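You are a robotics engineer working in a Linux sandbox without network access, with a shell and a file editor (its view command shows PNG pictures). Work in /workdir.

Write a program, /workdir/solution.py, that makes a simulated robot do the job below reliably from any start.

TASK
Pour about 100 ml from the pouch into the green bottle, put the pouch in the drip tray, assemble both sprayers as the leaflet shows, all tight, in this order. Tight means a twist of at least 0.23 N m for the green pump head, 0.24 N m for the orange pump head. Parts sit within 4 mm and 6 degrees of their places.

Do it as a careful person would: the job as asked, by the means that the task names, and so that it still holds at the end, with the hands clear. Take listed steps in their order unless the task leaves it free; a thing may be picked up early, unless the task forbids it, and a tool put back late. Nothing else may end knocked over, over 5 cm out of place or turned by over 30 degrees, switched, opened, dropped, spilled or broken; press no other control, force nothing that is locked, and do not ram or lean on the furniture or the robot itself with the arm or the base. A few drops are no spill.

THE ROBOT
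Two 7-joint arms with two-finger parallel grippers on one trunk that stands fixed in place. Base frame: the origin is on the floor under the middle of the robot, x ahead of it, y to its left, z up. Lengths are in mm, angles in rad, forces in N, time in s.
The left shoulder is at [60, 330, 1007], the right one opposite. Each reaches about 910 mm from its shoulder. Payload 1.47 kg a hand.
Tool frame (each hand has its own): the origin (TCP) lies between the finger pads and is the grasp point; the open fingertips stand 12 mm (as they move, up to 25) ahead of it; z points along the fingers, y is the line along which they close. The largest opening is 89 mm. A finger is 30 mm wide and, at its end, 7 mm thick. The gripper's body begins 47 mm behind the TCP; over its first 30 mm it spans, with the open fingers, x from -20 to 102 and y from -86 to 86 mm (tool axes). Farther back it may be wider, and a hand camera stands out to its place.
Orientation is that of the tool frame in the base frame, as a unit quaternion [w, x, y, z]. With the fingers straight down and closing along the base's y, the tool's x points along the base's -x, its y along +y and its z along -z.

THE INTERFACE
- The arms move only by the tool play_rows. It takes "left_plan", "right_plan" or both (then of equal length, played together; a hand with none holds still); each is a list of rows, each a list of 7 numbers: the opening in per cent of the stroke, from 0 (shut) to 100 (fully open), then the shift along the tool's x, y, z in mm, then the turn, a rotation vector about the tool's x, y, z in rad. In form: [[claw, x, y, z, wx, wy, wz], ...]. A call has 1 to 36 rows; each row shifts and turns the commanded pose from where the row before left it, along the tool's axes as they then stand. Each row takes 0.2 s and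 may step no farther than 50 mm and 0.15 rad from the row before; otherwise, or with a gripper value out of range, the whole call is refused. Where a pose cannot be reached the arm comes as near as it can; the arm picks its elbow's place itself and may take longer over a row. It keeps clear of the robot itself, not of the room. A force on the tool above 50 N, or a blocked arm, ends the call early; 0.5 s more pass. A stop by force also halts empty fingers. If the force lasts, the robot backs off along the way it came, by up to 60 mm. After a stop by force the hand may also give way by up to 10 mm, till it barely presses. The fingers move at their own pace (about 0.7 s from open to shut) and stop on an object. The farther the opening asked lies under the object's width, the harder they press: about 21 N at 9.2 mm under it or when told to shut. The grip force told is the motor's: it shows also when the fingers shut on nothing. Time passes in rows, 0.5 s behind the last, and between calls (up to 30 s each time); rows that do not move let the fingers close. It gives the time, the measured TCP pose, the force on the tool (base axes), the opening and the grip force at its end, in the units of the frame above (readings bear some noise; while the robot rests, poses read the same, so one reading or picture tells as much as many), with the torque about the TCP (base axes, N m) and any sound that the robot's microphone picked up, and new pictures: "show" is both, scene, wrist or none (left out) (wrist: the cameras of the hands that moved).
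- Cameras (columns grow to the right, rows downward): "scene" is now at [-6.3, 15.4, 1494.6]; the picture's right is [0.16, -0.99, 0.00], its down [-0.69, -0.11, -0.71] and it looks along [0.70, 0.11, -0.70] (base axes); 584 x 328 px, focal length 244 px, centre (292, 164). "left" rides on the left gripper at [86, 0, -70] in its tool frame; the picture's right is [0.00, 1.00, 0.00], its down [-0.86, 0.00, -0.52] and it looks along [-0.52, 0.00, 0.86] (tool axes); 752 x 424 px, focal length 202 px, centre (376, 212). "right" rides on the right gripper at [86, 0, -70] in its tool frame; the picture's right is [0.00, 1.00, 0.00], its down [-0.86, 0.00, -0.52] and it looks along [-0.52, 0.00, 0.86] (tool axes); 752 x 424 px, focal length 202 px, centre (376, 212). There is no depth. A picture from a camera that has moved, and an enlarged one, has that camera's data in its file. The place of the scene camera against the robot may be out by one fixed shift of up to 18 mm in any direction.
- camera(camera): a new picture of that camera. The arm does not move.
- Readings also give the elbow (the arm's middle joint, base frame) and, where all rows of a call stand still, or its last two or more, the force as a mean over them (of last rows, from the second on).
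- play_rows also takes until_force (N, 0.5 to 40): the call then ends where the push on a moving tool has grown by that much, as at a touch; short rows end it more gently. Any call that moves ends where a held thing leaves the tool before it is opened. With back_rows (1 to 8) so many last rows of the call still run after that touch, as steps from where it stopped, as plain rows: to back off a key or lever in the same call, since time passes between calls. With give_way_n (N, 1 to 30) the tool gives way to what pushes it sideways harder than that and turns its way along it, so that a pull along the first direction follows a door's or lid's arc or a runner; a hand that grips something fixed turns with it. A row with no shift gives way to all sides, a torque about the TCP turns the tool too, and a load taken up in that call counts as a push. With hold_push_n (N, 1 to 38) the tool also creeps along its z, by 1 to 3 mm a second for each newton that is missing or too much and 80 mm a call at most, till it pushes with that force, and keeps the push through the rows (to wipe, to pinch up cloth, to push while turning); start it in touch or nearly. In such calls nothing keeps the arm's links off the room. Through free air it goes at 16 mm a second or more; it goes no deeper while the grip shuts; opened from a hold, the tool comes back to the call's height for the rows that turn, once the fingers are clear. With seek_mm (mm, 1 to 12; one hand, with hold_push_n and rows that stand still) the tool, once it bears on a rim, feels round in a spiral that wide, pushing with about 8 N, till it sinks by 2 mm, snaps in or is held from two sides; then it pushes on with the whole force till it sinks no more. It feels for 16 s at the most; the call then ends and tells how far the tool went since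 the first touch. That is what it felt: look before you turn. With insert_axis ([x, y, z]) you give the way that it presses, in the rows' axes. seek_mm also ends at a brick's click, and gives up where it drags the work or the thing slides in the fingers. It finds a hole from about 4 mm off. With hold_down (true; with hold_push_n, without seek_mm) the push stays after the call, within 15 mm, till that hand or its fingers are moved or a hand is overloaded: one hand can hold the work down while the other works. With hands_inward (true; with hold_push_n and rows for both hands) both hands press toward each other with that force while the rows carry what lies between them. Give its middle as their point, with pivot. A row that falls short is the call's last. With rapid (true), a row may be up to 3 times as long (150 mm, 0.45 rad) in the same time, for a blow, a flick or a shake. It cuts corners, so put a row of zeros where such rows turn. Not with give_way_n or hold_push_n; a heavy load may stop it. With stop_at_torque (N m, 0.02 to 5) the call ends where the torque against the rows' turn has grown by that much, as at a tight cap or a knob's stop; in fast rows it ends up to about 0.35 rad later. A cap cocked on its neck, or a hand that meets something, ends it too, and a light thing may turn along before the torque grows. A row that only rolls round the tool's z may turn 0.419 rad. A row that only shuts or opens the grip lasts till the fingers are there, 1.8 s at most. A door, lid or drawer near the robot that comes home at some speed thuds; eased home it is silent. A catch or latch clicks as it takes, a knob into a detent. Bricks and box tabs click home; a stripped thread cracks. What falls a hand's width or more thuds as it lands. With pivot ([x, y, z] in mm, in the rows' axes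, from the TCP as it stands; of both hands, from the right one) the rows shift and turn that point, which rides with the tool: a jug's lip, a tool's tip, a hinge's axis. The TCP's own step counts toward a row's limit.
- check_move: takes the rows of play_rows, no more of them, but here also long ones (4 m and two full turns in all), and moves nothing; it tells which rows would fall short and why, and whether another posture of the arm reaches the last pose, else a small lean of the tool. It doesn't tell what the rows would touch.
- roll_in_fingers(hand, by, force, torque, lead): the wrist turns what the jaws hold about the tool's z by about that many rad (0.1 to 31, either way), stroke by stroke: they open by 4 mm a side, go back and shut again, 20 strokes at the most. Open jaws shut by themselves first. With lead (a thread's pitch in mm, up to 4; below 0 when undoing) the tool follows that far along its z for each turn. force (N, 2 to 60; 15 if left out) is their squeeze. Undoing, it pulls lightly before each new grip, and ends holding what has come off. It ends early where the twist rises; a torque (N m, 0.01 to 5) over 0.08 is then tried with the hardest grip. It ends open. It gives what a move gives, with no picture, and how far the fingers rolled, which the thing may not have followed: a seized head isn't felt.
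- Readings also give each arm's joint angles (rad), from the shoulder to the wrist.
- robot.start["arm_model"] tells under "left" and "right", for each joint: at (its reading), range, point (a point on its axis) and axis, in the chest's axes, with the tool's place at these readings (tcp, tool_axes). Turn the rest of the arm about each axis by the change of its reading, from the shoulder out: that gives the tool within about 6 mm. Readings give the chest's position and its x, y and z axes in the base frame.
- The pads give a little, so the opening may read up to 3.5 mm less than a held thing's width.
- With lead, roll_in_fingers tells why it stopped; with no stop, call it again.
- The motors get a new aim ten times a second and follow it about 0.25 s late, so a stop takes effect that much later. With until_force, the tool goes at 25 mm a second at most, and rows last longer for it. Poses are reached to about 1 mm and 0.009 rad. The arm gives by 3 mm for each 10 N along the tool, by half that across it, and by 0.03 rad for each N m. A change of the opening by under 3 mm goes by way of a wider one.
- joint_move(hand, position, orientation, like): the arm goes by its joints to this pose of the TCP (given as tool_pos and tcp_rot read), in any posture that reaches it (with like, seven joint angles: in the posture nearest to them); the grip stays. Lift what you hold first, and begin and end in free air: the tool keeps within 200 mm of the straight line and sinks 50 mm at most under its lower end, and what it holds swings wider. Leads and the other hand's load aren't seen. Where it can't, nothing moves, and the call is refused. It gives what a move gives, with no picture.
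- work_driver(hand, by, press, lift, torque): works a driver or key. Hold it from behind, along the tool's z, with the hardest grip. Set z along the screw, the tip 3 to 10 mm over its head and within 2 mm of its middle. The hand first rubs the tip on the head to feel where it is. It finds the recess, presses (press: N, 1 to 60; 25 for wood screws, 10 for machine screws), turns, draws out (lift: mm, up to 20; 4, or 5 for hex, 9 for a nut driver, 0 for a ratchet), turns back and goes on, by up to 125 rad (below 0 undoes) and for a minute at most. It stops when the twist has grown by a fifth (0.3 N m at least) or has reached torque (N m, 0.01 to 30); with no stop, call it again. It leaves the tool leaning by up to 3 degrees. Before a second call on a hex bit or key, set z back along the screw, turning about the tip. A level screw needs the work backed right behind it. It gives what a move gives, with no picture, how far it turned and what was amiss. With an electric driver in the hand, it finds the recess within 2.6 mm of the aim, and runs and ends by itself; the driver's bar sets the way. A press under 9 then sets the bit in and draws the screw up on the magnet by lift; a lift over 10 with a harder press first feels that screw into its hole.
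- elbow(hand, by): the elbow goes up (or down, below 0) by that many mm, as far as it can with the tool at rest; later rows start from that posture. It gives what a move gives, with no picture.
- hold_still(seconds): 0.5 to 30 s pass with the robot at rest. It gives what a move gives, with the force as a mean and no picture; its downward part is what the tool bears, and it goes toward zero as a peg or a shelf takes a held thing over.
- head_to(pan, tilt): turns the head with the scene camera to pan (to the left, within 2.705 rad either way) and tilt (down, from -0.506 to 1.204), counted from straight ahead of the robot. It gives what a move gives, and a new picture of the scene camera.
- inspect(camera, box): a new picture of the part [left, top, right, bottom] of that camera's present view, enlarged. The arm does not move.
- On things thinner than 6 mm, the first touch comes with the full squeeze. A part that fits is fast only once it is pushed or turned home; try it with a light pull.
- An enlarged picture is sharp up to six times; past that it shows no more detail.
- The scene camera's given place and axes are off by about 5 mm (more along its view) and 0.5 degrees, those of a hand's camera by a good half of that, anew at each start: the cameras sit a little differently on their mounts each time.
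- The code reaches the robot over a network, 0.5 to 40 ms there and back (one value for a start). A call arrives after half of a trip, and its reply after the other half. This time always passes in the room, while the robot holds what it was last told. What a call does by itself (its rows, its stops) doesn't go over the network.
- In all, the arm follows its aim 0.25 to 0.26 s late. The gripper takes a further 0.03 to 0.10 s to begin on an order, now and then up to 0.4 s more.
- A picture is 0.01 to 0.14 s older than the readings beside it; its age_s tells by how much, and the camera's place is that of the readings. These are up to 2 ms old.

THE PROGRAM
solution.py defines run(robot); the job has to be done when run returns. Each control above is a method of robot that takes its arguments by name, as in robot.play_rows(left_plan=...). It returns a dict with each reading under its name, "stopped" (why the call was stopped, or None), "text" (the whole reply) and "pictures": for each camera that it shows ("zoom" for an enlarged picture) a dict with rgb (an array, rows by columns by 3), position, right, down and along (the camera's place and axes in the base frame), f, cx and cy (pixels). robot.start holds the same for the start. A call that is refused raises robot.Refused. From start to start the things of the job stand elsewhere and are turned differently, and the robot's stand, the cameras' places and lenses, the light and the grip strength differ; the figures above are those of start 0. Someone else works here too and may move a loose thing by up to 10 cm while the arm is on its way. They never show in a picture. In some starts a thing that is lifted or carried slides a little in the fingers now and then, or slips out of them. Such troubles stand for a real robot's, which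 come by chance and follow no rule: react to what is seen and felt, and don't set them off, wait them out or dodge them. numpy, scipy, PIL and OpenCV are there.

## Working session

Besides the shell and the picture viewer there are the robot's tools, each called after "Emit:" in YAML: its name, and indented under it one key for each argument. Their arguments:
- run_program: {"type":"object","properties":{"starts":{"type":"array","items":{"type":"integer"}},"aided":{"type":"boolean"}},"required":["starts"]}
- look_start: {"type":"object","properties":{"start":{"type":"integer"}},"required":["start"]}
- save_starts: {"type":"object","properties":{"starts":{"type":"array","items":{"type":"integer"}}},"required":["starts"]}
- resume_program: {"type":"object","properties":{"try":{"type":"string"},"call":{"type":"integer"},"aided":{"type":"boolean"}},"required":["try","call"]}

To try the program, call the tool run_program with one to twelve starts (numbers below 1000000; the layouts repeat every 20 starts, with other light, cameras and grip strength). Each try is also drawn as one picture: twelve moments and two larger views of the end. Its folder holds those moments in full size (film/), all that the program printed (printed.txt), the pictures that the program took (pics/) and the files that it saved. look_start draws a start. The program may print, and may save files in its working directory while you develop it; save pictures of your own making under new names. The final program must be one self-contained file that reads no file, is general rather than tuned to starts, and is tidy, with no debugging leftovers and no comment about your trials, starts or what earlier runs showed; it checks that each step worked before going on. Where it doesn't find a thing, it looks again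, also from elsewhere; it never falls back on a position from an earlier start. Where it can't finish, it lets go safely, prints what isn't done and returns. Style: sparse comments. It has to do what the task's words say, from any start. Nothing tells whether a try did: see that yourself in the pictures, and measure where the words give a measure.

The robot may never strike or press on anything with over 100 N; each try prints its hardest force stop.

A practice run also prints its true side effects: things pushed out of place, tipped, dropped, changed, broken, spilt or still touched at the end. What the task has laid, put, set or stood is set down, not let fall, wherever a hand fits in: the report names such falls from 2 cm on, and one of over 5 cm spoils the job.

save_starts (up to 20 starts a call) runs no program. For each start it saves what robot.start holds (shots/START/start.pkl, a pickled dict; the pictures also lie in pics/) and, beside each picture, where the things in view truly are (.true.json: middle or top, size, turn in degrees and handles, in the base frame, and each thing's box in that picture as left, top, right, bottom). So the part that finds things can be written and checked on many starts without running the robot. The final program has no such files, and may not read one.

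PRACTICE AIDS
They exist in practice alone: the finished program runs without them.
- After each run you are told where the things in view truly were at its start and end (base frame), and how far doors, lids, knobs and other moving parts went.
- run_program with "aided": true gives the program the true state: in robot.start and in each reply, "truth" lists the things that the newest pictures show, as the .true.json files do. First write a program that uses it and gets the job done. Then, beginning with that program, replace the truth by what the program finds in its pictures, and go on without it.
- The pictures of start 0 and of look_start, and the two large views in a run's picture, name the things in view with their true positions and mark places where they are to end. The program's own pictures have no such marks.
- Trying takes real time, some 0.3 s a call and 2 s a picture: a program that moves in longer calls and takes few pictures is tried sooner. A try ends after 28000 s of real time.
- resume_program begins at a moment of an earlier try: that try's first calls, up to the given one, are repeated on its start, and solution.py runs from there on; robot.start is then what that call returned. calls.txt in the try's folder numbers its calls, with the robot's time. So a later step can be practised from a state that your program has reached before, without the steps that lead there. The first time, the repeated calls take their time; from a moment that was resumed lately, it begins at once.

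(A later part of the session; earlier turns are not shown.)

```bash
cd /workdir; cat dev/src/60_cell.py dev/src/70_grips.py
```

```text
# ---------------------------------------------------------------- looking

COLOURS = ("green", "orange")
STATIONS = np.array([  # x, y, bearing and dip of the left camera's looks; the right one mirrors them
    (680, 520, 45, 55), (680, 500, 0, 85), (620, 500, -40, 45), (680, 400, -60, 55), (680, 380, -20, 85),
    (680, 240, 0, 85), (680, 200, 0, 55), (680, 100, 0, 85), (680, -60, -80, 60), (620, -200, -20, 55)])
FOUND = 0.4
NUDGE = np.diag([1, 1, 1, 6000, 6000, 6000])


def viewpoints(point, distances, bearings, dips, roll=0.0):
    """Tool poses from which the hand's camera sees the point clear of the fingers."""
    distance, way, dip = np.array(list(itertools.product(distances, rad(bearings), rad(dips)))).T
    sight = heading(way) * np.cos(dip)[:, None] - np.outer(np.sin(dip), Z)
    eye = pose(point - distance[:, None] * sight, axes(sight, heading(way - np.pi / 2)))
    return eye @ turn(roll * Z) @ turn(-0.38 * X) @ inv(LENS)


def layer(top):
    return block([460, -900, TABLE], [1000, 900, top])


class Cell:
    """The robot, and what it knows of the things on the table."""

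    def __init__(self, robot):
        self.robot = robot
        self.hands = left, right = [Hand(self, name, robot.start) for name in ("left", "right")]
        left.other, right.other = right, left
        self.things = [Thing(kind) for kind in ("mat", "stand", "tray", "pouch", "holder")]
        self.mat, self.stand, self.tray, self.pouch, self.holder = self.things
        self.parts = {(kind, colour): Thing(kind, colour) for kind in (
            "tube", "bottle", "head", "hood", "trigger", "nozzle") for colour in COLOURS}
        self.things += self.parts.values()
        self.unseen, self.sounds, self.missed = [layer(1010)], "", []

    def call(self, control, **arguments):
        reply = getattr(self.robot, control)(**arguments)
        self.sounds += " ".join(line for line in reply["text"].splitlines() if "heard" in line)
        for hand in self.hands:
            hand.read(reply)
        for hand in self.hands:
            if hand.load and hand.width < hand.grip.width / 3:
                lost, hand.load = hand.load, None
                raise Trouble(f"the {lost} slipped out of the fingers")
        return reply

    def wait(self, seconds=0.5):
        self.call("hold_still", seconds=seconds)

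    def park(self):
        for hand in sorted(self.hands, key=lambda hand: -hand.T[2, 3]):
            hand.park()

    def carrier(self, thing):
        return next((hand for hand in self.hands if hand.load is thing), None)

    def loose(self):
        return [t for t in self.things if t.patches and not (t.parent or t.riders or self.carrier(t))]

    def screens(self, *but):
        but = [self.mat, self.tray, *(piece for thing in but for piece in thing.pieces)]
        return solids_of(thing for thing in self.things if thing not in but)

    def ground(self, point):
        return MAT if (np.abs(apply(inv(self.mat.T), point)[:2]) < [170, 440]).all() else TABLE

    def photo(self, hand, points=None, box=(0, 0, 1, 1)):
        """A picture zoomed in on the points, or else on a box given in shares of the whole view."""
        self.wait()
        if not hand.grip and norm(hand.force) > 6:
            raise Trouble(f"the {hand.name} hand touches something")
        size = np.array(np.shape(hand.lens["rgb"])[1::-1])
        box = box * np.tile(size, 2)
        if points is not None:
            d = apply(inv(hand.T @ LENS @ hand.mount), points)
            pixels = [hand.lens["cx"], hand.lens["cy"]] + hand.lens["f"] * d[:, :2] / np.maximum(d[:, 2:], 1)
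            share = ((np.ptp(pixels, axis=0) + 50 * hand.lens["f"] / abs(d[:, 2].mean())) / size).max()
            half = size * np.clip(share, 1 / 6, 1) / 2
            middle = np.clip((pixels.min(0) + pixels.max(0)) / 2, half, size - half)
            box = np.append(middle - half, middle + half)
        picture = self.robot.inspect(camera=hand.name, box=[float(v) for v in box])["pictures"]["zoom"]
        fingers = [solid.moved(hand.T) for solid in hand_solids(hand.width)[:4]]
        return View(picture, hand, fingers + hand.other.solids())

    def tour(self, scatter):
        views = []
        for hand in self.hands:
            if hand.load:
                continue
            for x, y, way, dip in STATIONS + scatter * CHANCE.normal(size=STATIONS.shape) * [50, 70, 20, 8]:
                eyes = viewpoints(np.array([x, y * hand.side, MAT]), (520, 480, 570),
                                  [way * hand.side], (dip, dip - 10, dip + 10))
                costs, postures = hand.rate(eyes[:, None], Space(hand), hand.balls(), 2.0 * np.arange(len(eyes)))
                if np.isfinite(costs.min()):
                    hand.travel(postures[costs.argmin()])
                    views.append(self.photo(hand, box=(0.222, 0, 0.778, 0.556)))
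            hand.park()
        return views

    def first_sight(self, views):
        calibrate(views, self.hands)
        bare = FLOOR_PLAN[28:115:5, 150:350:5].reshape(-1, 3) + MAT * Z
        for hand in self.hands:
            hand.grey = np.nanmedian(np.vstack([v.sample(v.rgb, bare) for v in views if v.hand is hand]), 0)
        T, quality = find_mat(views)
        if quality < 0.5:
            raise Trouble("the mat is not to be seen")
        self.mat.T = T

    def locate(self, thing, views, lost, least):
        screens = self.screens(*lost)
        free = (spot for spot in spots(thing, views) if all(s.distance(spot) > 6 for s in screens))
        fits = [recognise(thing, spot, views, screens, self.ground(spot)) for spot in itertools.islice(free, 5)]
        T, quality, _ = max(fits, key=lambda fit: fit[1], default=(None, 0, 0))
        if quality > least:
            thing.T = T
            lost.remove(thing)

    def survey(self):
        """Look over the whole table, from ever new places, until all loose things are found."""
        self.park()
        self.unseen, views = [layer(1010)], []
        tubes = [self.parts["tube", colour] for colour in COLOURS]
        for attempt in range(4):
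            views += self.tour(scatter=attempt > 0 or self.mat.T is not None)
            if self.mat.T is None:
                self.first_sight(views)
            lost = self.loose()
            for thing in self.loose():
                self.locate(thing, views, lost, FOUND + 0.04 - 0.05 * attempt)
                if thing in tubes and self.stand.T is None and not set(tubes) & set(lost):
                    a, b = (at(tube.T) * (X + Y) for tube in tubes)
                    self.stand.T = upright((a + b) / 2 + MAT * Z, bearing(b - a))
            if not self.tray.riders:
                self.tray.T, quality = find_tray(views, self.screens(*lost))
                lost += [self.tray] * (quality < 0.3)
            if not lost:
                self.unseen = []
                return
        raise Trouble("could not find the " + ", the ".join(map(str, lost)))

    def clutter(self, eyes, thing, arm):
        """How badly, from each eye, the thing is hidden or runs together with others of its colour."""
        points = CHANCE.choice(apply(thing.T, thing.outline), 24)
        alike = solids_of(other for other in self.things if other not in thing.pieces
                          and thing.patches[0][0] in [hue for hue, _ in other.patches])
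        return (12 * blocked(eyes, points, self.screens(thing) + arm).mean(1)
                + 5 * blocked(eyes, 3 * points - 2 * eyes, alike).any(1))

    def closeups(self, hand, *things):
        """Pictures of the things, each from a side that hasn't been seen yet."""
        points = np.vstack([apply(thing.T, thing.outline) for thing in things])
        centre = (points.min(0) + points.max(0)) / 2
        eyes = viewpoints(centre, (230, 310, 420, 560), np.arange(-150, 151, 25), (12, 25, 38, 52, 70))
        places = at(eyes @ LENS)
        sides = unit(places - centre)
        bias = norm(places - centre) / 60 + 4 * np.abs(sides[:, 2] - 0.55)
        bias += sum(self.clutter(places[:, None], thing, hand.other.solids()) for thing in things)
        for _ in range(6):
            space = Space(hand)
            space.wide.append(layer(MAT + 45))
            best = hand.begin(eyes[:, None], space, hand.balls(), bias, enough=12, least=15)
            bias = bias + 16 * np.maximum(np.abs(sides @ sides[best] + 0.1) - 0.6, 0)
            yield self.photo(hand, points)

    def study(self, thing):
        """Find out exactly how a loose thing stands or lies."""
        spot = apply(thing.T, thing.patches[0][1].mean(0))
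        hand = self.hands[int(spot[1] < 0)]
        hand.other.park()
        thing.views = []
        for view in self.closeups(hand, thing):
            thing.views.append(view)
            if len(thing.views) >= 3:
                T, quality, lead = recognise(thing, spot, thing.views, self.screens(thing), self.ground(spot))
                if quality < 0.15 or quality > FOUND and lead > 0.04:
                    break
        if quality < 0.3:
            raise Trouble(f"the {thing} is not where it was")
        thing.T = T

    def refine(self, thing, views, stiffness, slack=8):
        """Correct the thing's pose if the views show it about there, and tell whether they do."""
        slacks = np.geomspace(slack, 3, 5)
        poses, quality, _ = align(thing, thing.T[None], views, slacks, self.screens(thing), stiffness)
        if quality[0] > 0.25:
            thing.move(poses[0])
        return quality[0] > 0.25

    def restudy(self, hand, thing):
        """Measure again where a seated thing is."""
        thing.views = []
        for view in self.closeups(hand, thing):
            thing.views.append(view)
            if len(thing.views) >= 2 and self.refine(thing, thing.views, RESTING, 12):
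                return
        raise Trouble(f"the {thing} is not where it was")

    def confirm(self, hand, thing):
        """Have a last look, just before a grasp, whether things are still in their places."""
        view = self.photo(hand)
        for other in self.loose():
            if self.missed.count(other) < 2 and is_gone(other, view, self.screens(other)):
                self.missed.append(other)
                raise Trouble(f"the {other} has been moved")
        closer = self.photo(hand, apply(thing.T, thing.outline))
        for view in itertools.islice(itertools.chain([closer], self.closeups(hand.other, thing)), 3):
            if align(thing, thing.T[None], [view], (4, 3), self.screens(thing), 5 * NUDGE)[1][0] > 0.3:
                self.refine(thing, thing.views + [view], RESTING if lean(thing.T) < 0.02 else NUDGE, 4)
                return
        raise Trouble(f"the {thing} has been moved")

    def examine(self, hand, *others):
        """See with both cameras how the load sits in the fingers, and where its counterpart is."""
        thing, R = hand.load, np.kron(np.eye(2), hand.T[:3, :3])
        pinched = R @ (NUDGE * [1, 30, 1, 100, 1, 100]) @ R.T
        views = [self.photo(hand, apply(thing.T, thing.outline))]
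        for view in self.closeups(hand.other, thing, *others):
            views.append(view)
            if len(views) >= 3 and self.refine(thing, views, NUDGE if thing is self.pouch else pinched, 24):
                hand.hold = inv(hand.T) @ thing.T
                if all(self.refine(other, views[1:], RESTING + NUDGE) for other in others):
                    return
        raise Trouble(f"the {thing} or its place is not to be seen")


# ---------------------------------------------------------------- handling

DOWN = np.diag([1.0, -1.0, -1.0])


class Grip:
    """The tool's pose in a thing's frame. Only a grip that `fits` leaves the thing free to be used."""

    def __init__(self, T, width, bias=0.0, fits=False, spare=16, entry=None):
        self.T, self.width, self.bias, self.fits = T, width, bias, fits
        self.opening = min(width + spare, STROKE)
        self.entry = backed(T, 45) if entry is None else entry

    def strokes(self, poses, moves):
        """Key poses to go in on a thing at each of the poses and then to move it."""
        return legs(poses @ self.entry, *(move @ poses @ self.T for move in (np.eye(4), *moves)))


def pinch(point, width, yaw, tilt, bite, floor=-np.inf):
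    """The tool pose whose fingertips, or their lower corners, reach just past a point."""
    R = rot(rad(yaw) * Z) @ rot(-rad(tilt) * Y) @ DOWN
    aside = np.clip(np.sin(rad(2 * tilt)) / 0.7, -1, 1) * max(15 - bite, 0)
    T = pose(point + aside * R[:, 0] - (tip(width) - bite) * R[:, 2], R)
    lowest = apply(T, [[-15, 0, tip(width)], [15, 0, tip(width)]])[:, 2].min()
    return shifted(T, max(floor - lowest, 0) * Z)


def pinches(point, width, yaws, tilts, bite, floor=-np.inf, **options):
    return [Grip(pinch(point, width, yaw, tilt, bite, floor), width, abs(tilt) / 60 + width / 30, **options)
            for yaw in yaws for tilt in sorted({*tilts, *np.negative(tilts)})]


def pouch_grip(x, z, tilt, roll, width, bias, fits):
    T = pose([x, 0, z], rot(-rad(tilt) * Y) @ DOWN @ rot(rad(roll) * Z))
    return Grip(T, width, bias, fits, spare=50, entry=backed(T, 75))


def holder_grip(x, yaw, tilt):
    T = pinch([x, 0, 20], 22, yaw, tilt, 10)
    return Grip(T, 18, abs(tilt - 30) / 30, True, spare=22, entry=shifted(T, 50 * Z))


ACROSS, ALONG = (0, 180), (90, 270)
GRIPS = {
    "pouch": [pouch_grip(-30, 91, 85, 0, 43, 0, True), pouch_grip(-30, 110, 70, 180, 40, 0.3, True),
              pouch_grip(-38, 105, 55, 180, 36, 1, True), pouch_grip(-52, 110, 38, 180, 32, 4, True)]
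    + [pouch_grip(x, z, tilt, roll, width, 2, False) for roll in (0, 180)
       for x, z, tilt, width in ((-10, 212, 0, 18), (-45, 205, 20, 15), (22, 200, -25, 18))],
    "holder": [holder_grip(x, yaw, tilt) for x in (-109, 109) for yaw in ALONG for tilt in (25, 35, 45)],
    "bottle": pinches([0, 0, 140], 33.6, [0], (0, 20, 40, 55), 8, 132, fits=True, spare=20),
    "tube": pinches([0, 0, 150], 13, [0], (0, 20, 35), 5, 145.5, fits=True),
    "head": pinches([0, 0, 44], 16, ACROSS, [0], 9, fits=True)
    + pinches([0, 0, 44], 16, ACROSS, (25, 50), 9, 26) + pinches([10, 0, 43], 64, ALONG, (0, 30, 62, 74), 5),
    "trigger": pinches([-30, 0, 6], 19, [180], [0], 3, fits=True)
    + pinches([-21, 0, 6], 19, ACROSS, (0, 20, 40), 3) + pinches([0, 0, 6], 63, ALONG, (0, 25, 45, 135), 3),
    "nozzle": pinches([0, 0, 10], 18, [0], [0], 4, fits=True) + pinches([0, 0, 18], 18, [0], [90], 5, fits=True)
    + pinches([0, 0, 8], 18, [0], (20, 40), 4)
    + [Grip(pinch([-9 * side, 0, -6], 18, 0, 135 * side, 15), 18, 2) for side in (-1, 1)],
    "hood": pinches([0, 0, 14], 23, ACROSS, (0, 20), 4, fits=True)
    + pinches([0, 0, 13], 23, ACROSS, [40], 5) + pinches([0, 0, 9], 60, ALONG, (0, 25, 45, 135), 4),
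}
BODY_GRIPS = [Grip(pinch([0, 0, 86], 52, 0, tilt, 12), 52, spare=28) for tilt in (84, -57)]
HOODED_GRIPS = pinches([-2, 0, 47], 23, ACROSS, [0], 6)
HEAD_GRIPS = [Grip(pinch([-6, 0, 44], 16, 180, tilt, 9, 26), 16, abs(tilt) / 40) for tilt in (0, -20, -40)]


def options(hands, grips):
    return list(itertools.product(hands, grips))


def lifting(thing):
    return [pose(Z * (152 if thing.kind == "tube" else 45))]


class Use:
    """Ways (rows of a thing's key poses) that would do a job, with a bias for each hand and way.

    `helper` may give the pose that the other hand has to take with each way.
    """

    def __init__(self, cell, thing, ways, bias=0.0, near=(), skip=(), any_grip=False, lets_go=True):
        self.ways, self.near, self.skip = ways, near, [thing, *skip]
        self.any_grip, self.lets_go, self.helper = any_grip, lets_go, None
        balls = thing.shape.balls
        room = clearance(apply(between(ways, 20, 0.3), balls[:, :3]), balls[:, 3],
                         FURNITURE + cell.screens(*near, *self.skip)).min(1)
        self.bias = {hand: bias + np.where(room > 3, 1 - room / ROOMY, np.inf) for hand in cell.hands}

    def task(self, hand, grip, held, alone):
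        strokes, balls, bias = self.ways @ held, hand_balls(grip.opening), self.bias[hand]
        if self.helper is not None:
            room = clearance(apply(inv(self.helper) @ strokes[:, -1], balls[:, :3]), balls[:, 3], hand_solids(30))
            bias = np.where(room > 3, bias, np.inf)
        if self.lets_go:
            strokes = np.concatenate([strokes, strokes[:, -1:] @ inv(grip.T) @ grip.entry], 1)
        return strokes, Space(hand, self.near, self.skip, alone), balls, bias

    def costs(self, hand, grip):
        if not (grip.fits or self.any_grip):
            return np.full(len(self.ways), np.inf)
        return hand.rate(*self.task(hand, grip, grip.T, True), enough=3, least=4)[0]

    def begin(self, hand):
        """Carry the load to the start of the best way, and give that way."""
        best = hand.begin(*self.task(hand, hand.grip, inv(hand.hold), False), least=0)
        hand.exit = hand.aim
        return self.ways[best]


def lowering(poses, height=45):
    return legs(shifted(poses, height * Z), shifted(poses, 6 * Z))


class Handler(Cell):
    """Picks things up and sets them down."""

    setbacks = 0

    def whim(self, count):
        """Some chance in the choices after a setback, so as not to try the same again."""
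        return CHANCE.uniform(0, 2, count) * self.setbacks

    def reach(self, hand, grip, thing, poses, moves, near=(), alone=True):
        """Cost of gripping the thing at each of the poses and moving it."""
        strokes = grip.strokes((poses[:, None] @ thing.shape.spins).reshape(-1, 4, 4), moves)
        bias = np.where(strokes[:, 1, 2, 2] < 0, grip.bias, np.inf)
        space = Space(hand, near, thing.family(), alone)
        costs = hand.rate(strokes, space, hand_balls(grip.opening), bias, enough=np.inf)[0]
        return costs.reshape(len(poses), -1).min(1)

    def seize(self, hand, grip, thing, moves=(), near=()):
        hand.jaws(grip.opening)
        poses = thing.T @ thing.shape.spins
        thing.T = poses[hand.begin(grip.strokes(poses, moves), Space(hand, near, thing.family()),
                                   hand.balls(), enough=np.inf, least=1)]
        if not thing.parent:
            self.confirm(hand, thing)
        hand.clasp(thing, grip)

    def hold_on(self, choices, thing, moves=(), near=(), alone=False):
        """Grip a seated thing with the best of these hands and grips."""
        costs = [self.reach(*choice, thing, thing.T[None], moves, near, alone)[0] for choice in choices]
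        hand, grip = choices[np.argmin(costs)]
        if alone:
            hand.other.park()
        self.seize(hand, grip, thing, moves, near)
        return hand

    def pick(self, hand, grip, thing):
        if hand.load is not thing:
            hand.other.park()
            self.seize(hand, grip, thing, lifting(thing))
            hand.load, hand.origin, hand.exit = thing, thing.T, lifting(thing)[0] @ hand.aim
            hand.withdraw()

    def set_down(self, hand, use):
        thing = hand.load
        above, goal = use.begin(hand)
        goal = shifted(goal, -6 * Z)
        if thing.kind in ("pouch", "bottle"):
            self.examine(hand)
            hand.other.park()
        hand.settle(above @ inv(hand.hold))
        if not hand.feel(at(goal) - at(above) - 12 * Z, 2.5, step=2.5) or thing.T[2, 3] > goal[2, 3] + 12:
            raise Trouble(f"the {thing} does not come to rest where it should")
        hand.load, thing.T = None, goal
        hand.let_go()

    def free_spots(self, thing, home, avoid=()):
        """Roomy places on the mat, those near home first."""
        grid = apply(self.mat.T, np.mgrid[-130:131:15, -400:401:20, 14:15].reshape(3, -1).T)
        grid = grid[grid[:, 0] > grid[:, 0].min() + (25 if thing is self.pouch else -1)]
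        room = np.min([solid.distance(grid) - (35 if solid.extent()[2] > 35 else 0)
                       for solid in [*self.screens(thing), *self.tray.solids(), *avoid]], 0)
        far = np.min([norm((grid - hand.link.shoulder)[:, :2]) for hand in self.hands], 0)
        score = np.minimum(room, 70) - norm(grid[:, :2] - home) / 5 - np.maximum(far - 660, 0)
        score[room < 25] = -np.inf
        while np.isfinite(score.max()):
            spot = grid[score.argmax()]
            score[norm(grid - spot) < 45] = -np.inf
            yield spot

    def standing(self, thing, places):
        """The use of standing the thing upright in one of the first of these places."""
        poses = [thing.resting(attitudes((0 * X, 12)), spot, MAT) for spot in itertools.islice(places, 8)]
        if not poses:
            raise Trouble(f"there is no room for the {thing}")
        return Use(self, thing, lowering(np.vstack(poses)), np.repeat(np.arange(len(poses)), 12), any_grip=True)

    def stepping_stone(self, thing, choices, now, later):
        """Which choice of hand and grip should set the thing down, and how, to get a better one."""
        orientations = thing.shape.stances
        if thing.wet or thing.kind in ("bottle", "head"):
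            orientations = orientations[orientations[:, 2, 2] > 0.9]
        plans = []
        for spot in itertools.islice(self.free_spots(thing, [590, 0]), 10):
            poses = thing.resting(orientations, spot, MAT)
            get, put = (np.array([self.reach(*choice, thing, shifted(poses, z * Z), lifting(thing))
                                  for choice in choices]) for z in (0, 6))
            get += 8 * (poses[:, 2, 2] < 0.9) + Use(self, thing, lowering(poses)).bias[self.hands[0]]
            onward = (get + later[:, None]).min(0)
            onward = np.minimum(onward, 15 + (get + (put + onward).min(1)[:, None]).min(0))
            total = now[:, None] + put + onward
            i, j = np.unravel_index(total.argmin(), total.shape)
            plans.append((total[i, j], i, poses[j]))
            if total[i, j] < 12 + 6 * len(plans):
                break
        cost, i, T = min(plans, key=lambda plan: plan[0], default=(np.inf, 0, None))
        if np.isinf(cost):
            raise Trouble(f"no hand can get hold of the {thing}")
        return choices[i], Use(self, thing, lowering(T @ thing.shape.spins), any_grip=True)

    def take(self, thing, use, then=None):
        """Get the thing into a hand with a grip that suits the use, and if possible the next one."""
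        choices = options(self.hands, GRIPS[thing.kind])
        later = np.array([use.costs(*choice).min() for choice in choices])
        if then:
            later += [min(then.costs(*choice).min(), 7) for choice in choices]
        for _ in range(4):
            hand = self.carrier(thing)
            if hand:
                now = np.array([0 if choice == (hand, hand.grip) else np.inf for choice in choices])
            else:
                self.study(thing)
                now = np.array([self.reach(*choice, thing, thing.T[None], lifting(thing))[0]
                                for choice in choices]) + self.whim(len(choices))
            if np.isfinite(now + later).any():
                hand, grip = choices[np.argmin(now + later)]
                self.pick(hand, grip, thing)
                return hand
            if thing.kind == "tube" or np.isinf(now.min() + later.min()):
                break
            (hand, grip), stone = self.stepping_stone(thing, choices, now, later)
            self.pick(hand, grip, thing)
            self.set_down(hand, stone)
        raise Trouble(f"no hand can bring the {thing} to its place")

    def bring(self, thing, use):
        self.set_down(self.take(thing, use), use)
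```

```bash
cd /workdir; cat dev/src/80_job.py
```

```text
# ---------------------------------------------------------------- the job

LIP = np.array([61, 0, 231.0])
DOSE, ML_PER_MM, ML_PER_NEWTON = 100, 1.95, 102
RUN_DOWN, LEAD, TIGHT = 5.6, 0.58, 0.42  # mm, mm per rad, N m

# A part goes along `way` to `T`, both in its parent's frame. It starts `standoff` mm before,
# meets the `rim` so many mm before if it is off by more than `play`, and `stops` this near if not.
Seat = collections.namedtuple("Seat", "T way standoff rim play stops")
SEATS = {
    "bottle": Seat(pose([75, 0, 8]), -Z, 50, 30, 1.8, 6),
    "tube": Seat(pose([0, 0, 9]), -Z, 156, 141, 2.0, 3.5),
    "head": Seat(pose([0, 0, 140.3]), -Z, 42, 13, 1.5, 4),
    "trigger": Seat(pose([24, 0, 21.5], axes(X, -Z)), -X, 65, 18, 1.5, 3),
    "nozzle": Seat(pose([34.3, 0, 43.5], axes(X, -Z)), -X, 55, 8, 2.0, 6),
    "hood": Seat(pose([-9, 0, 33]), -Z, 50, 21, 2.0, 5),
}
FEELERS = np.vstack([0 * X, heading(rad([0, 180, 120, 300, 60, 240])), 2 * heading(rad(np.arange(20, 380, 40)))])


def tipping(mouth, way, degrees):
    """Poses of the pouch as it tips toward a bearing, till its lip is just over the bottle's mouth."""
    tilt = rad(np.array(degrees, float))
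    above = np.maximum(10 + 24 / np.tan(np.clip(tilt, 0.25, 1.57)), 230 * np.cos(tilt) - 82)
    before = 3 + 35 * np.cos(np.minimum(1.3 * tilt, 1.57)) ** 2
    lip = mouth + np.outer(above, Z) - np.outer(before, heading(way))
    return pose(lip, rot(way * Z) @ rot(np.outer(tilt, Y))) @ pose(-LIP)


def blueness(view, bottle):
    """How blue the bottle's far wall looks at each mm over its floor, up to the label."""
    ahead = unit((at(bottle.T) - at(view.T)) * (X + Y))
    points = (at(bottle.T) + 20 * ahead + np.outer(np.arange(-10, 10, 0.5), np.cross(Z, ahead))
              + np.outer(np.arange(3, 54), Z)[:, None])
    red, _, blue = view.sample(view.rgb, points).mean(1).T
    return np.log((blue + 4) / (red + 4))


def swivels(T, angle):
    return [about(at(T), share * angle * Z) for share in (0.25, 0.5, 0.75, 1)]


class Job(Handler):
    full_weight = None

    def pouring(self, T):
        ways = rad(np.arange(-180, 180, 15))
        tips = np.array([tipping(at(T) + 150 * Z, way, range(0, 100, 16)) for way in ways])
        return Use(self, self.pouch, tips, self.whim(len(ways)), [self.parts["bottle", "green"]], lets_go=False)

    def can_pour(self, T):
        use = self.pouring(T)
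        return abs(T[1, 3]) < 260 and any(use.costs(*choice).min() < 6 + self.setbacks
                                          for choice in options(self.hands, GRIPS["pouch"][:3]))

    def stowing(self):
        askew = np.tile([0, 10, -10, 20, -20, 28, -28], 2)
        poses = self.tray.T @ upright(4 * Z, rad(askew + np.repeat([0, 180], 7)))
        return Use(self, self.pouch, lowering(poses), np.abs(askew) / 12, [self.tray], any_grip=True)

    def weigh(self, hand, seconds):
        self.wait(seconds)
        return -hand.force[2] * ML_PER_NEWTON

    def watch(self, hand, bottle, way):
        """Bring the camera down to where it sees the liquid's level edge on."""
        centre = at(bottle.T) + 45 * Z
        bearings = np.degrees(way) + np.arange(70, 291, 10)
        eyes = np.vstack([viewpoints(centre, (200, 260, 340, 440), bearings, (0, 7, 14, 22), roll)
                          for roll in (0, np.pi)])
        places = at(eyes @ LENS)
        points = apply(bottle.T, rings((12, 20), (12, 35), (12, 50))[::6])
        hidden = blocked(places[:, None], points, self.screens(bottle) + hand.other.solids()).mean(1)
        bias = 40 * hidden + norm(places - centre) / 100 + 8 * unit(places - centre)[:, 2]
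        hand.begin(eyes[:, None], Space(hand), hand.balls(), bias, enough=20, least=12)

    def trickle(self, hand, bottle, way):
        """Tip the pouch bit by bit until it runs, and back when the bottle has its dose."""
        def tip_to(*degrees):
            hand.go(*tipping(at(bottle.T) + 150 * Z, way, degrees) @ inv(hand.hold))

        def look():
            return blueness(self.photo(hand.other, apply(bottle.T, rings((26, 0), (26, 160)))), bottle)

        empty, tilt, levels, losses = look(), 72, [0] * 3, []
        tip_to(68, 70, tilt)
        try:
            while tilt < 97:
                levels.append(ML_PER_MM * np.argmax(np.append(0, np.nancumsum(look() - empty - 0.08))))
                losses.append(self.full_weight + hand.force[2] * ML_PER_NEWTON)
                flow = np.clip((levels[-1] - levels[-4]) / 3, 0, 8)
                if levels[-1] + 2 * flow > DOSE - 5 or sum(losses[-6:]) / 6 > DOSE + 10:
                    break
                if flow < 1.2:
                    tilt += 0.4
                    tip_to(tilt)
        finally:
            tip_to(*np.arange(tilt - 2, 60, -2))

    def pour(self):
        bottle = self.parts["bottle", "green"]
        if lean(bottle.T) > 0.1 or not self.can_pour(bottle.T):
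            spots_ = (spot for spot in self.free_spots(bottle, [640, 60]) if self.can_pour(pose(spot)))
            self.bring(bottle, self.standing(bottle, itertools.islice(spots_, 4)))
        use = self.pouring(bottle.T)
        hand = self.take(self.pouch, use, self.stowing())
        way = bearing(use.begin(hand)[0, :3, 0])
        if self.full_weight is None:
            self.full_weight = self.weigh(hand, 30)
        self.examine(hand, bottle)
        hand.other.park()
        hand.go(*tipping(at(bottle.T) + 150 * Z, way, range(0, 66, 4)) @ inv(hand.hold))
        self.examine(hand, bottle)
        hand.settle(tipping(at(bottle.T) + 150 * Z, way, [66])[0] @ inv(hand.hold))
        if not bottle.wet or self.full_weight - self.weigh(hand, 30) < DOSE - 15:
            self.watch(hand.other, bottle, way)
            bottle.wet = True
            self.trickle(hand, bottle, way)
        hand.other.park()
        hand.go(*tipping(at(bottle.T) + 150 * Z, way, range(56, -1, -4)) @ inv(hand.hold))
        hand.exit = None
        poured = self.full_weight - self.weigh(hand, 30)
        print(f"Poured {poured:.0f} ml.")
        if poured < DOSE - 15:
            raise Trouble("too little has run into the bottle")

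    def stow(self):
        self.bring(self.pouch, self.stowing())
        self.study(self.pouch)
        foot = apply(inv(self.tray.T) @ self.pouch.T, self.pouch.outline[self.pouch.outline[:, 2] < 1])
        if lean(self.pouch.T) > 0.1 or (np.abs(foot[:, :2]) > [92, 50]).any():
            raise Trouble("the pouch does not stand in the tray")
        self.pouch.seat_on(self.tray)

    def crowding(self, poses):
        """The loose things, and for each whether it is in the way of the holder at each pose."""
        things = [thing for thing in self.loose() if thing.kind not in ("holder", "tube")]
        crowds = []
        for thing in things:
            local = np.abs(apply(inv(poses) @ thing.T, thing.shape.balls[:, :3]))[..., :2]
            beside = norm(np.maximum(local - [120, 42], 0)) - thing.shape.balls[:, 3]
            to_axis = norm(np.abs(apply(inv(poses), thing.middle()))[:, :2] - [75, 0])
            crowds.append((beside.min(1) < 22) | (to_axis < 100))
        return things, np.array(crowds)

    def site_holder(self):
        """Have the holder where both hands can work on both bottles, with room round it."""
        holder = self.holder
        sites = np.array([holder.T] + [upright([x, y, MAT], rad(yaw + askew)) for x, y, yaw, askew in
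                                       itertools.product(range(575, 650, 15), range(-80, 61, 20), (-90, 90), (-15, 0, 15))])
        left, right = (norm((apply(sites, [[-75, 0, 0], [75, 0, 0]]) - hand.link.shoulder)[..., :2])
                       for hand in self.hands)
        corners = apply(inv(self.mat.T) @ sites, mirrored((-120, 42, 0), (120, 42, 0)))
        fixed = clearance(apply(sites, holder.shape.balls[:, :3]), 60, solids_of([self.stand, self.tray]))
        workable = ((np.minimum(left, right) < 640) & (np.maximum(left, right) < 730)).all(1)
        workable &= (corners[..., 0].min(1) > -168) & (fixed > 0)
        things, crowds = self.crowding(sites)
        cost = (2 * crowds.sum(0) + np.maximum(left, right).max(1) / 30 + norm(twist(holder.T, sites))
                + 2 * (np.arange(len(sites)) > 0) + self.whim(len(sites)) + np.where(workable, 0, np.inf))
        best = cost.argmin()
        reserved = [block([-135, -55, 0], [135, 55, 100]).moved(sites[best])]
        for thing in sorted(itertools.compress(things, crowds[:, best]), key=lambda thing: -thing.middle()[2]):
            home = [600, np.copysign(270, thing.T[1, 3])]
            self.bring(thing, self.standing(thing, self.free_spots(thing, home, reserved)))
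        if best > 0:
            self.bring(holder, Use(self, holder, lowering(sites[[best]])))
        self.study(holder)
        if norm(at(holder.T) - at(sites[best])) > 20 or lean(holder.T) > 0.05:
            raise Trouble("the holder does not stand where it should")

    def seat(self, part, parent):
        seat = SEATS[part.kind]
        if part.kind == "bottle" and part.colour == "green":
            return seat._replace(T=shifted(seat.T, -150 * X))
        return seat

    def ways_in(self, part, parent, poses):
        seat = self.seat(part, parent)
        ways = legs(shifted(seat.T, -seat.standoff * seat.way), seat.T)
        return (poses[:, None, None] @ ways @ part.shape.spins[:, None]).reshape(-1, 2, 4, 4)

    def insert(self, hand, parent, planned):
        """Push the load to its seat. Where it bears on the rim, feel for the opening close by."""
        part, seat = hand.load, self.seat(hand.load, parent)
        goal = parent.T @ seat.T
        if len(part.shape.spins) > 1 or len(parent.shape.spins) > 1:
            goal = pose(at(goal), axes(goal[:3, 2], planned[:3, 0]))
        way = parent.T[:3, :3] @ seat.way
        target, self.sounds = goal @ inv(hand.hold), ""
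        for offset in seat.play * FEELERS @ goal[:3, :3].T:
            hand.settle(shifted(target, offset - (seat.rim + 6) * way), 0.5)
            hand.exit = shifted(hand.aim, (seat.rim + 6 - seat.standoff) * way)
            hand.feel((seat.rim + 11) * way, 3, step=2 + seat.rim / 50)
            if "snap" in self.sounds or (at(target) - at(hand.T)) @ way < seat.stops:
                return goal, way
            hand.go(shifted(hand.aim, -4 * way))
        raise Trouble(f"the {part} does not go in")

    def drop_in(self, part, parent):
        use = Use(self, part, self.ways_in(part, parent, parent.T[None]), near=[parent, self.holder])
        hand = self.take(part, use)
        planned = use.begin(hand)[-1]
        self.examine(hand, parent)
        goal, _ = self.insert(hand, parent, planned)
        hand.load, part.T = None, goal
        part.seat_on(parent)
        hand.let_go()

    def fit_bottle(self, colour):
        if not self.parts["bottle", colour].parent:
            self.drop_in(self.parts["bottle", colour], self.holder)

    def fit_tube(self, colour):
        if not self.parts["tube", colour].parent:
            self.drop_in(self.parts["tube", colour], self.parts["bottle", colour])

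    def twist_felt(self, hand):
        readings = []
        for _ in range(4):
            self.wait()
            readings.append((hand.torque[2] - hand.other.torque[2]) / 2)
        return np.mean(readings)

    def screw(self, hand, head, bottle):
        """Run the head down in half turns while the bottle can still slip, then tighten it by feel."""
        start, depth = hand.T, bottle.T[2, 3] + SEATS["head"].T[2, 3] - head.T[2, 3]

        def wound(stroke, angle, push):
            sunk = min(LEAD * (stroke * np.pi + angle), RUN_DOWN - np.clip(depth, 0, RUN_DOWN))
            return about(at(head.T), -angle * Z) @ shifted(start, -(sunk + push) * Z)

        hand.other.jaws(49)
        felt = [0] * 6
        for stroke in range(6):
            if stroke == 3:
                hand.other.jaws(0)
            for angle in np.linspace(0, np.pi, 40)[1:] if stroke >= 3 else ():
                hand.go(wound(stroke, angle, 4), angle=0.03)
                felt.append(self.twist_felt(hand))
                if np.mean(felt[-3:]) > TIGHT or np.mean(felt[-2:]) > TIGHT + 0.1 or np.mean(felt[-6:]) > TIGHT - 0.07:
                    hand.go(wound(stroke, angle - 0.03, 0))
                    return
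            if stroke < 3:
                hand.go(*(wound(stroke, angle, 5) for angle in np.linspace(0, np.pi, 5)), angle=0.14)
            hand.go(wound(stroke, np.pi, 0))
            hand.jaws(hand.grip.opening)
            hand.go(*(wound(stroke, angle, -28) for angle in np.linspace(np.pi, 0, 3)), wound(stroke + 1, 0, 0),
                    step=15, angle=0.145)
            hand.jaws(0)
        raise Trouble(f"the {head} does not get tight")

    def fit_head(self, colour):
        head, bottle, tube = (self.parts[kind, colour] for kind in ("head", "bottle", "tube"))
        near = [bottle, tube, self.holder]
        if head.parent:
            hand = self.hold_on(options(self.hands, GRIPS["head"][:2]), head, swivels(head.T, -3.2), near, True)
            self.hold_on(options([hand.other], BODY_GRIPS), bottle, near=near)
        else:
            ways = self.ways_in(head, bottle, bottle.T @ attitudes((0 * X, 24)))
            ways = np.concatenate([ways] + [move @ ways[:, 1:] for move in swivels(bottle.T, -3.2)], 1)
            use = Use(self, head, ways, self.whim(len(ways)), near)
            for hand in self.hands:
                use.bias[hand] += min(self.reach(hand.other, grip, bottle, bottle.T[None], (), near)[0]
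                                      for grip in BODY_GRIPS)
            hand = self.take(head, use)
            planned = use.begin(hand)[0]
            self.examine(hand, bottle)
            self.hold_on(options([hand.other], BODY_GRIPS), bottle, near=near)
            self.insert(hand, bottle, planned)
            hand.load = None
            head.seat_on(bottle)
        self.screw(hand, head, bottle)
        yaw = bearing((hand.T @ hand.hold)[:3, 0])
        head.T = upright([*at(hand.T @ hand.hold)[:2], MAT + 8 + SEATS["head"].T[2, 3] - RUN_DOWN], yaw)
        hand.let_go()
        hand.other.let_go()
        hand.other.park()

    def swivel(self, head, yaw):
        """Turn a sprayer in the holder so that it points this way."""
        for _ in range(5):
            hand = self.hands[int(head.T[1, 3] < 0)]
            hand.other.park()
            self.restudy(hand, head)
            angle = wrap(yaw - bearing(head.T[:3, 0]))
            if abs(angle) < 0.05:
                return
            grips = HOODED_GRIPS if self.parts["hood", head.colour].parent else GRIPS["head"][:2]
            moves = swivels(head.T, angle if abs(angle) < 2.2 else angle / 2)
            hand = self.hold_on(options(self.hands, grips), head, moves, head.parent.family(), True)
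            hand.go(*(move @ hand.aim for move in moves), angle=0.1)
            head.parent.move(moves[-1] @ head.parent.T)
            hand.let_go()
        raise Trouble(f"the {head} does not turn")

    def press_home(self, hand, goal, way):
        """Push till the part snaps in. If that isn't heard, try it with a light pull."""
        for _ in range(7):
            if "snap" in self.sounds or -hand.force @ way > 14:
                break
            hand.play(shifted(hand.aim, 2 * way))
        if "snap" not in self.sounds:
            hand.play(shifted(goal, -5 * way) @ inv(hand.hold))
            self.wait(6)
            if hand.force @ way < (2.5 if hand.other.grip else 0.4):
                raise Trouble(f"the {hand.load} has not snapped in")
        hand.play(shifted(hand.aim, way * ((at(goal @ inv(hand.hold)) - at(hand.aim)) @ way)))

    def snapping(self, part, head, poses):
        """The use of fitting a part to the head at any of its poses."""
        use = Use(self, part, self.ways_in(part, head, poses), near=head.parent.family(), skip=head.family())
        for hand in self.hands if part.kind != "hood" else ():
            use.helper = np.repeat(poses, len(part.shape.spins), 0) @ HEAD_GRIPS[0].T
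            steadying = [self.reach(hand.other, grip, head, poses, (), head.parent.family()) for grip in HEAD_GRIPS]
            bias = np.min(steadying, 0) + 2 * (np.arange(len(poses)) > 0) + self.whim(len(poses))
            use.bias[hand] += np.repeat(bias, len(part.shape.spins))
        return use

    def present(self, head, part):
        """Turn the head toward the hand that will bring the part."""
        yaws = bearing(head.T[:3, 0]) + rad(np.arange(0, 360, 15))
        use = self.snapping(part, head, upright(at(head.T), yaws))
        costs = [use.costs(*choice) + min(self.reach(*choice, part, part.T[None], lifting(part))[0], 10)
                 for choice in options(self.hands, GRIPS[part.kind])]
        self.swivel(head, yaws[np.min(costs, 0).argmin() // len(part.shape.spins)])

    def snap_on(self, kind, colour):
        part, head = self.parts[kind, colour], self.parts["head", colour]
        if part.parent:
            return
        if not self.carrier(part):
            self.present(head, part)
        use = self.snapping(part, head, head.T[None])
        hand = self.take(part, use)
        planned = use.begin(hand)[-1]
        self.examine(hand, head)
        if kind != "hood":
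            self.hold_on(options([hand.other], HEAD_GRIPS), head, near=head.parent.family())
        goal, way = self.insert(hand, head, planned)
        self.press_home(hand, goal, way)
        hand.load, part.T = None, goal
        head.merge(part)
        hand.let_go()
        hand.other.withdraw()

    def line_up(self):
        for colour in COLOURS:
            self.swivel(self.parts["head", colour], bearing(self.holder.T[:3, 0]))
        self.park()

    def free_hands(self, keep):
        """Back out of close quarters, and set down what is held unless it is of a kind to keep."""
        for hand in sorted(self.hands, key=lambda hand: not hand.load):
            with contextlib.suppress(Trouble):
                hand.withdraw()
        for hand in self.hands:
            thing = hand.load
            if thing and thing.kind not in keep:
                with contextlib.suppress(Trouble):
                    hand.other.park()
                    if thing.kind == "tube":
                        self.set_down(hand, Use(self, thing, lowering(hand.origin[None], 156), near=[self.stand]))
                    else:
                        self.set_down(hand, self.standing(thing, self.free_spots(thing, at(hand.origin)[:2])))

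    def attempt(self, step, *arguments):
        """Do a step. After a setback, clear the hands, look round again and start the step over."""
        for self.setbacks in range(6):
            try:
                if self.setbacks:
                    self.free_hands(keep=SHAPES if self.setbacks % 2 else ["tube"])
                if (self.setbacks or self.unseen) and not any(hand.load for hand in self.hands):
                    self.survey()
                step(*arguments)
                return True
            except (Trouble, self.robot.Refused) as trouble:
                print(f"Setback: {trouble}.")
        return False

    def steps(self):
        yield "pour into the green bottle", self.pour
        yield "put the pouch in the drip tray", self.stow
        yield "set out the holder", self.site_holder
        for kind, step in (("bottle", self.fit_bottle), ("tube", self.fit_tube), ("head", self.fit_head)):
            for colour in COLOURS:
                yield f"fit the {colour} sprayer's {kind}", step, colour
        for colour in COLOURS:
            for kind in ("trigger", "nozzle", "hood"):
                yield f"fit the {colour} {kind}", self.snap_on, kind, colour
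        yield "line up the sprayers", self.line_up


def run(robot):
    job = Job(robot)
    steps = list(job.steps())
    while steps and job.attempt(*steps[0][1:]):
        print(f"Done: {steps.pop(0)[0]}.")
    if steps:
        with contextlib.suppress(Trouble, robot.Refused):
            job.free_hands(keep=())
            job.park()
        print(f"Not done: {', '.join(name for name, *_ in steps)}.")
```

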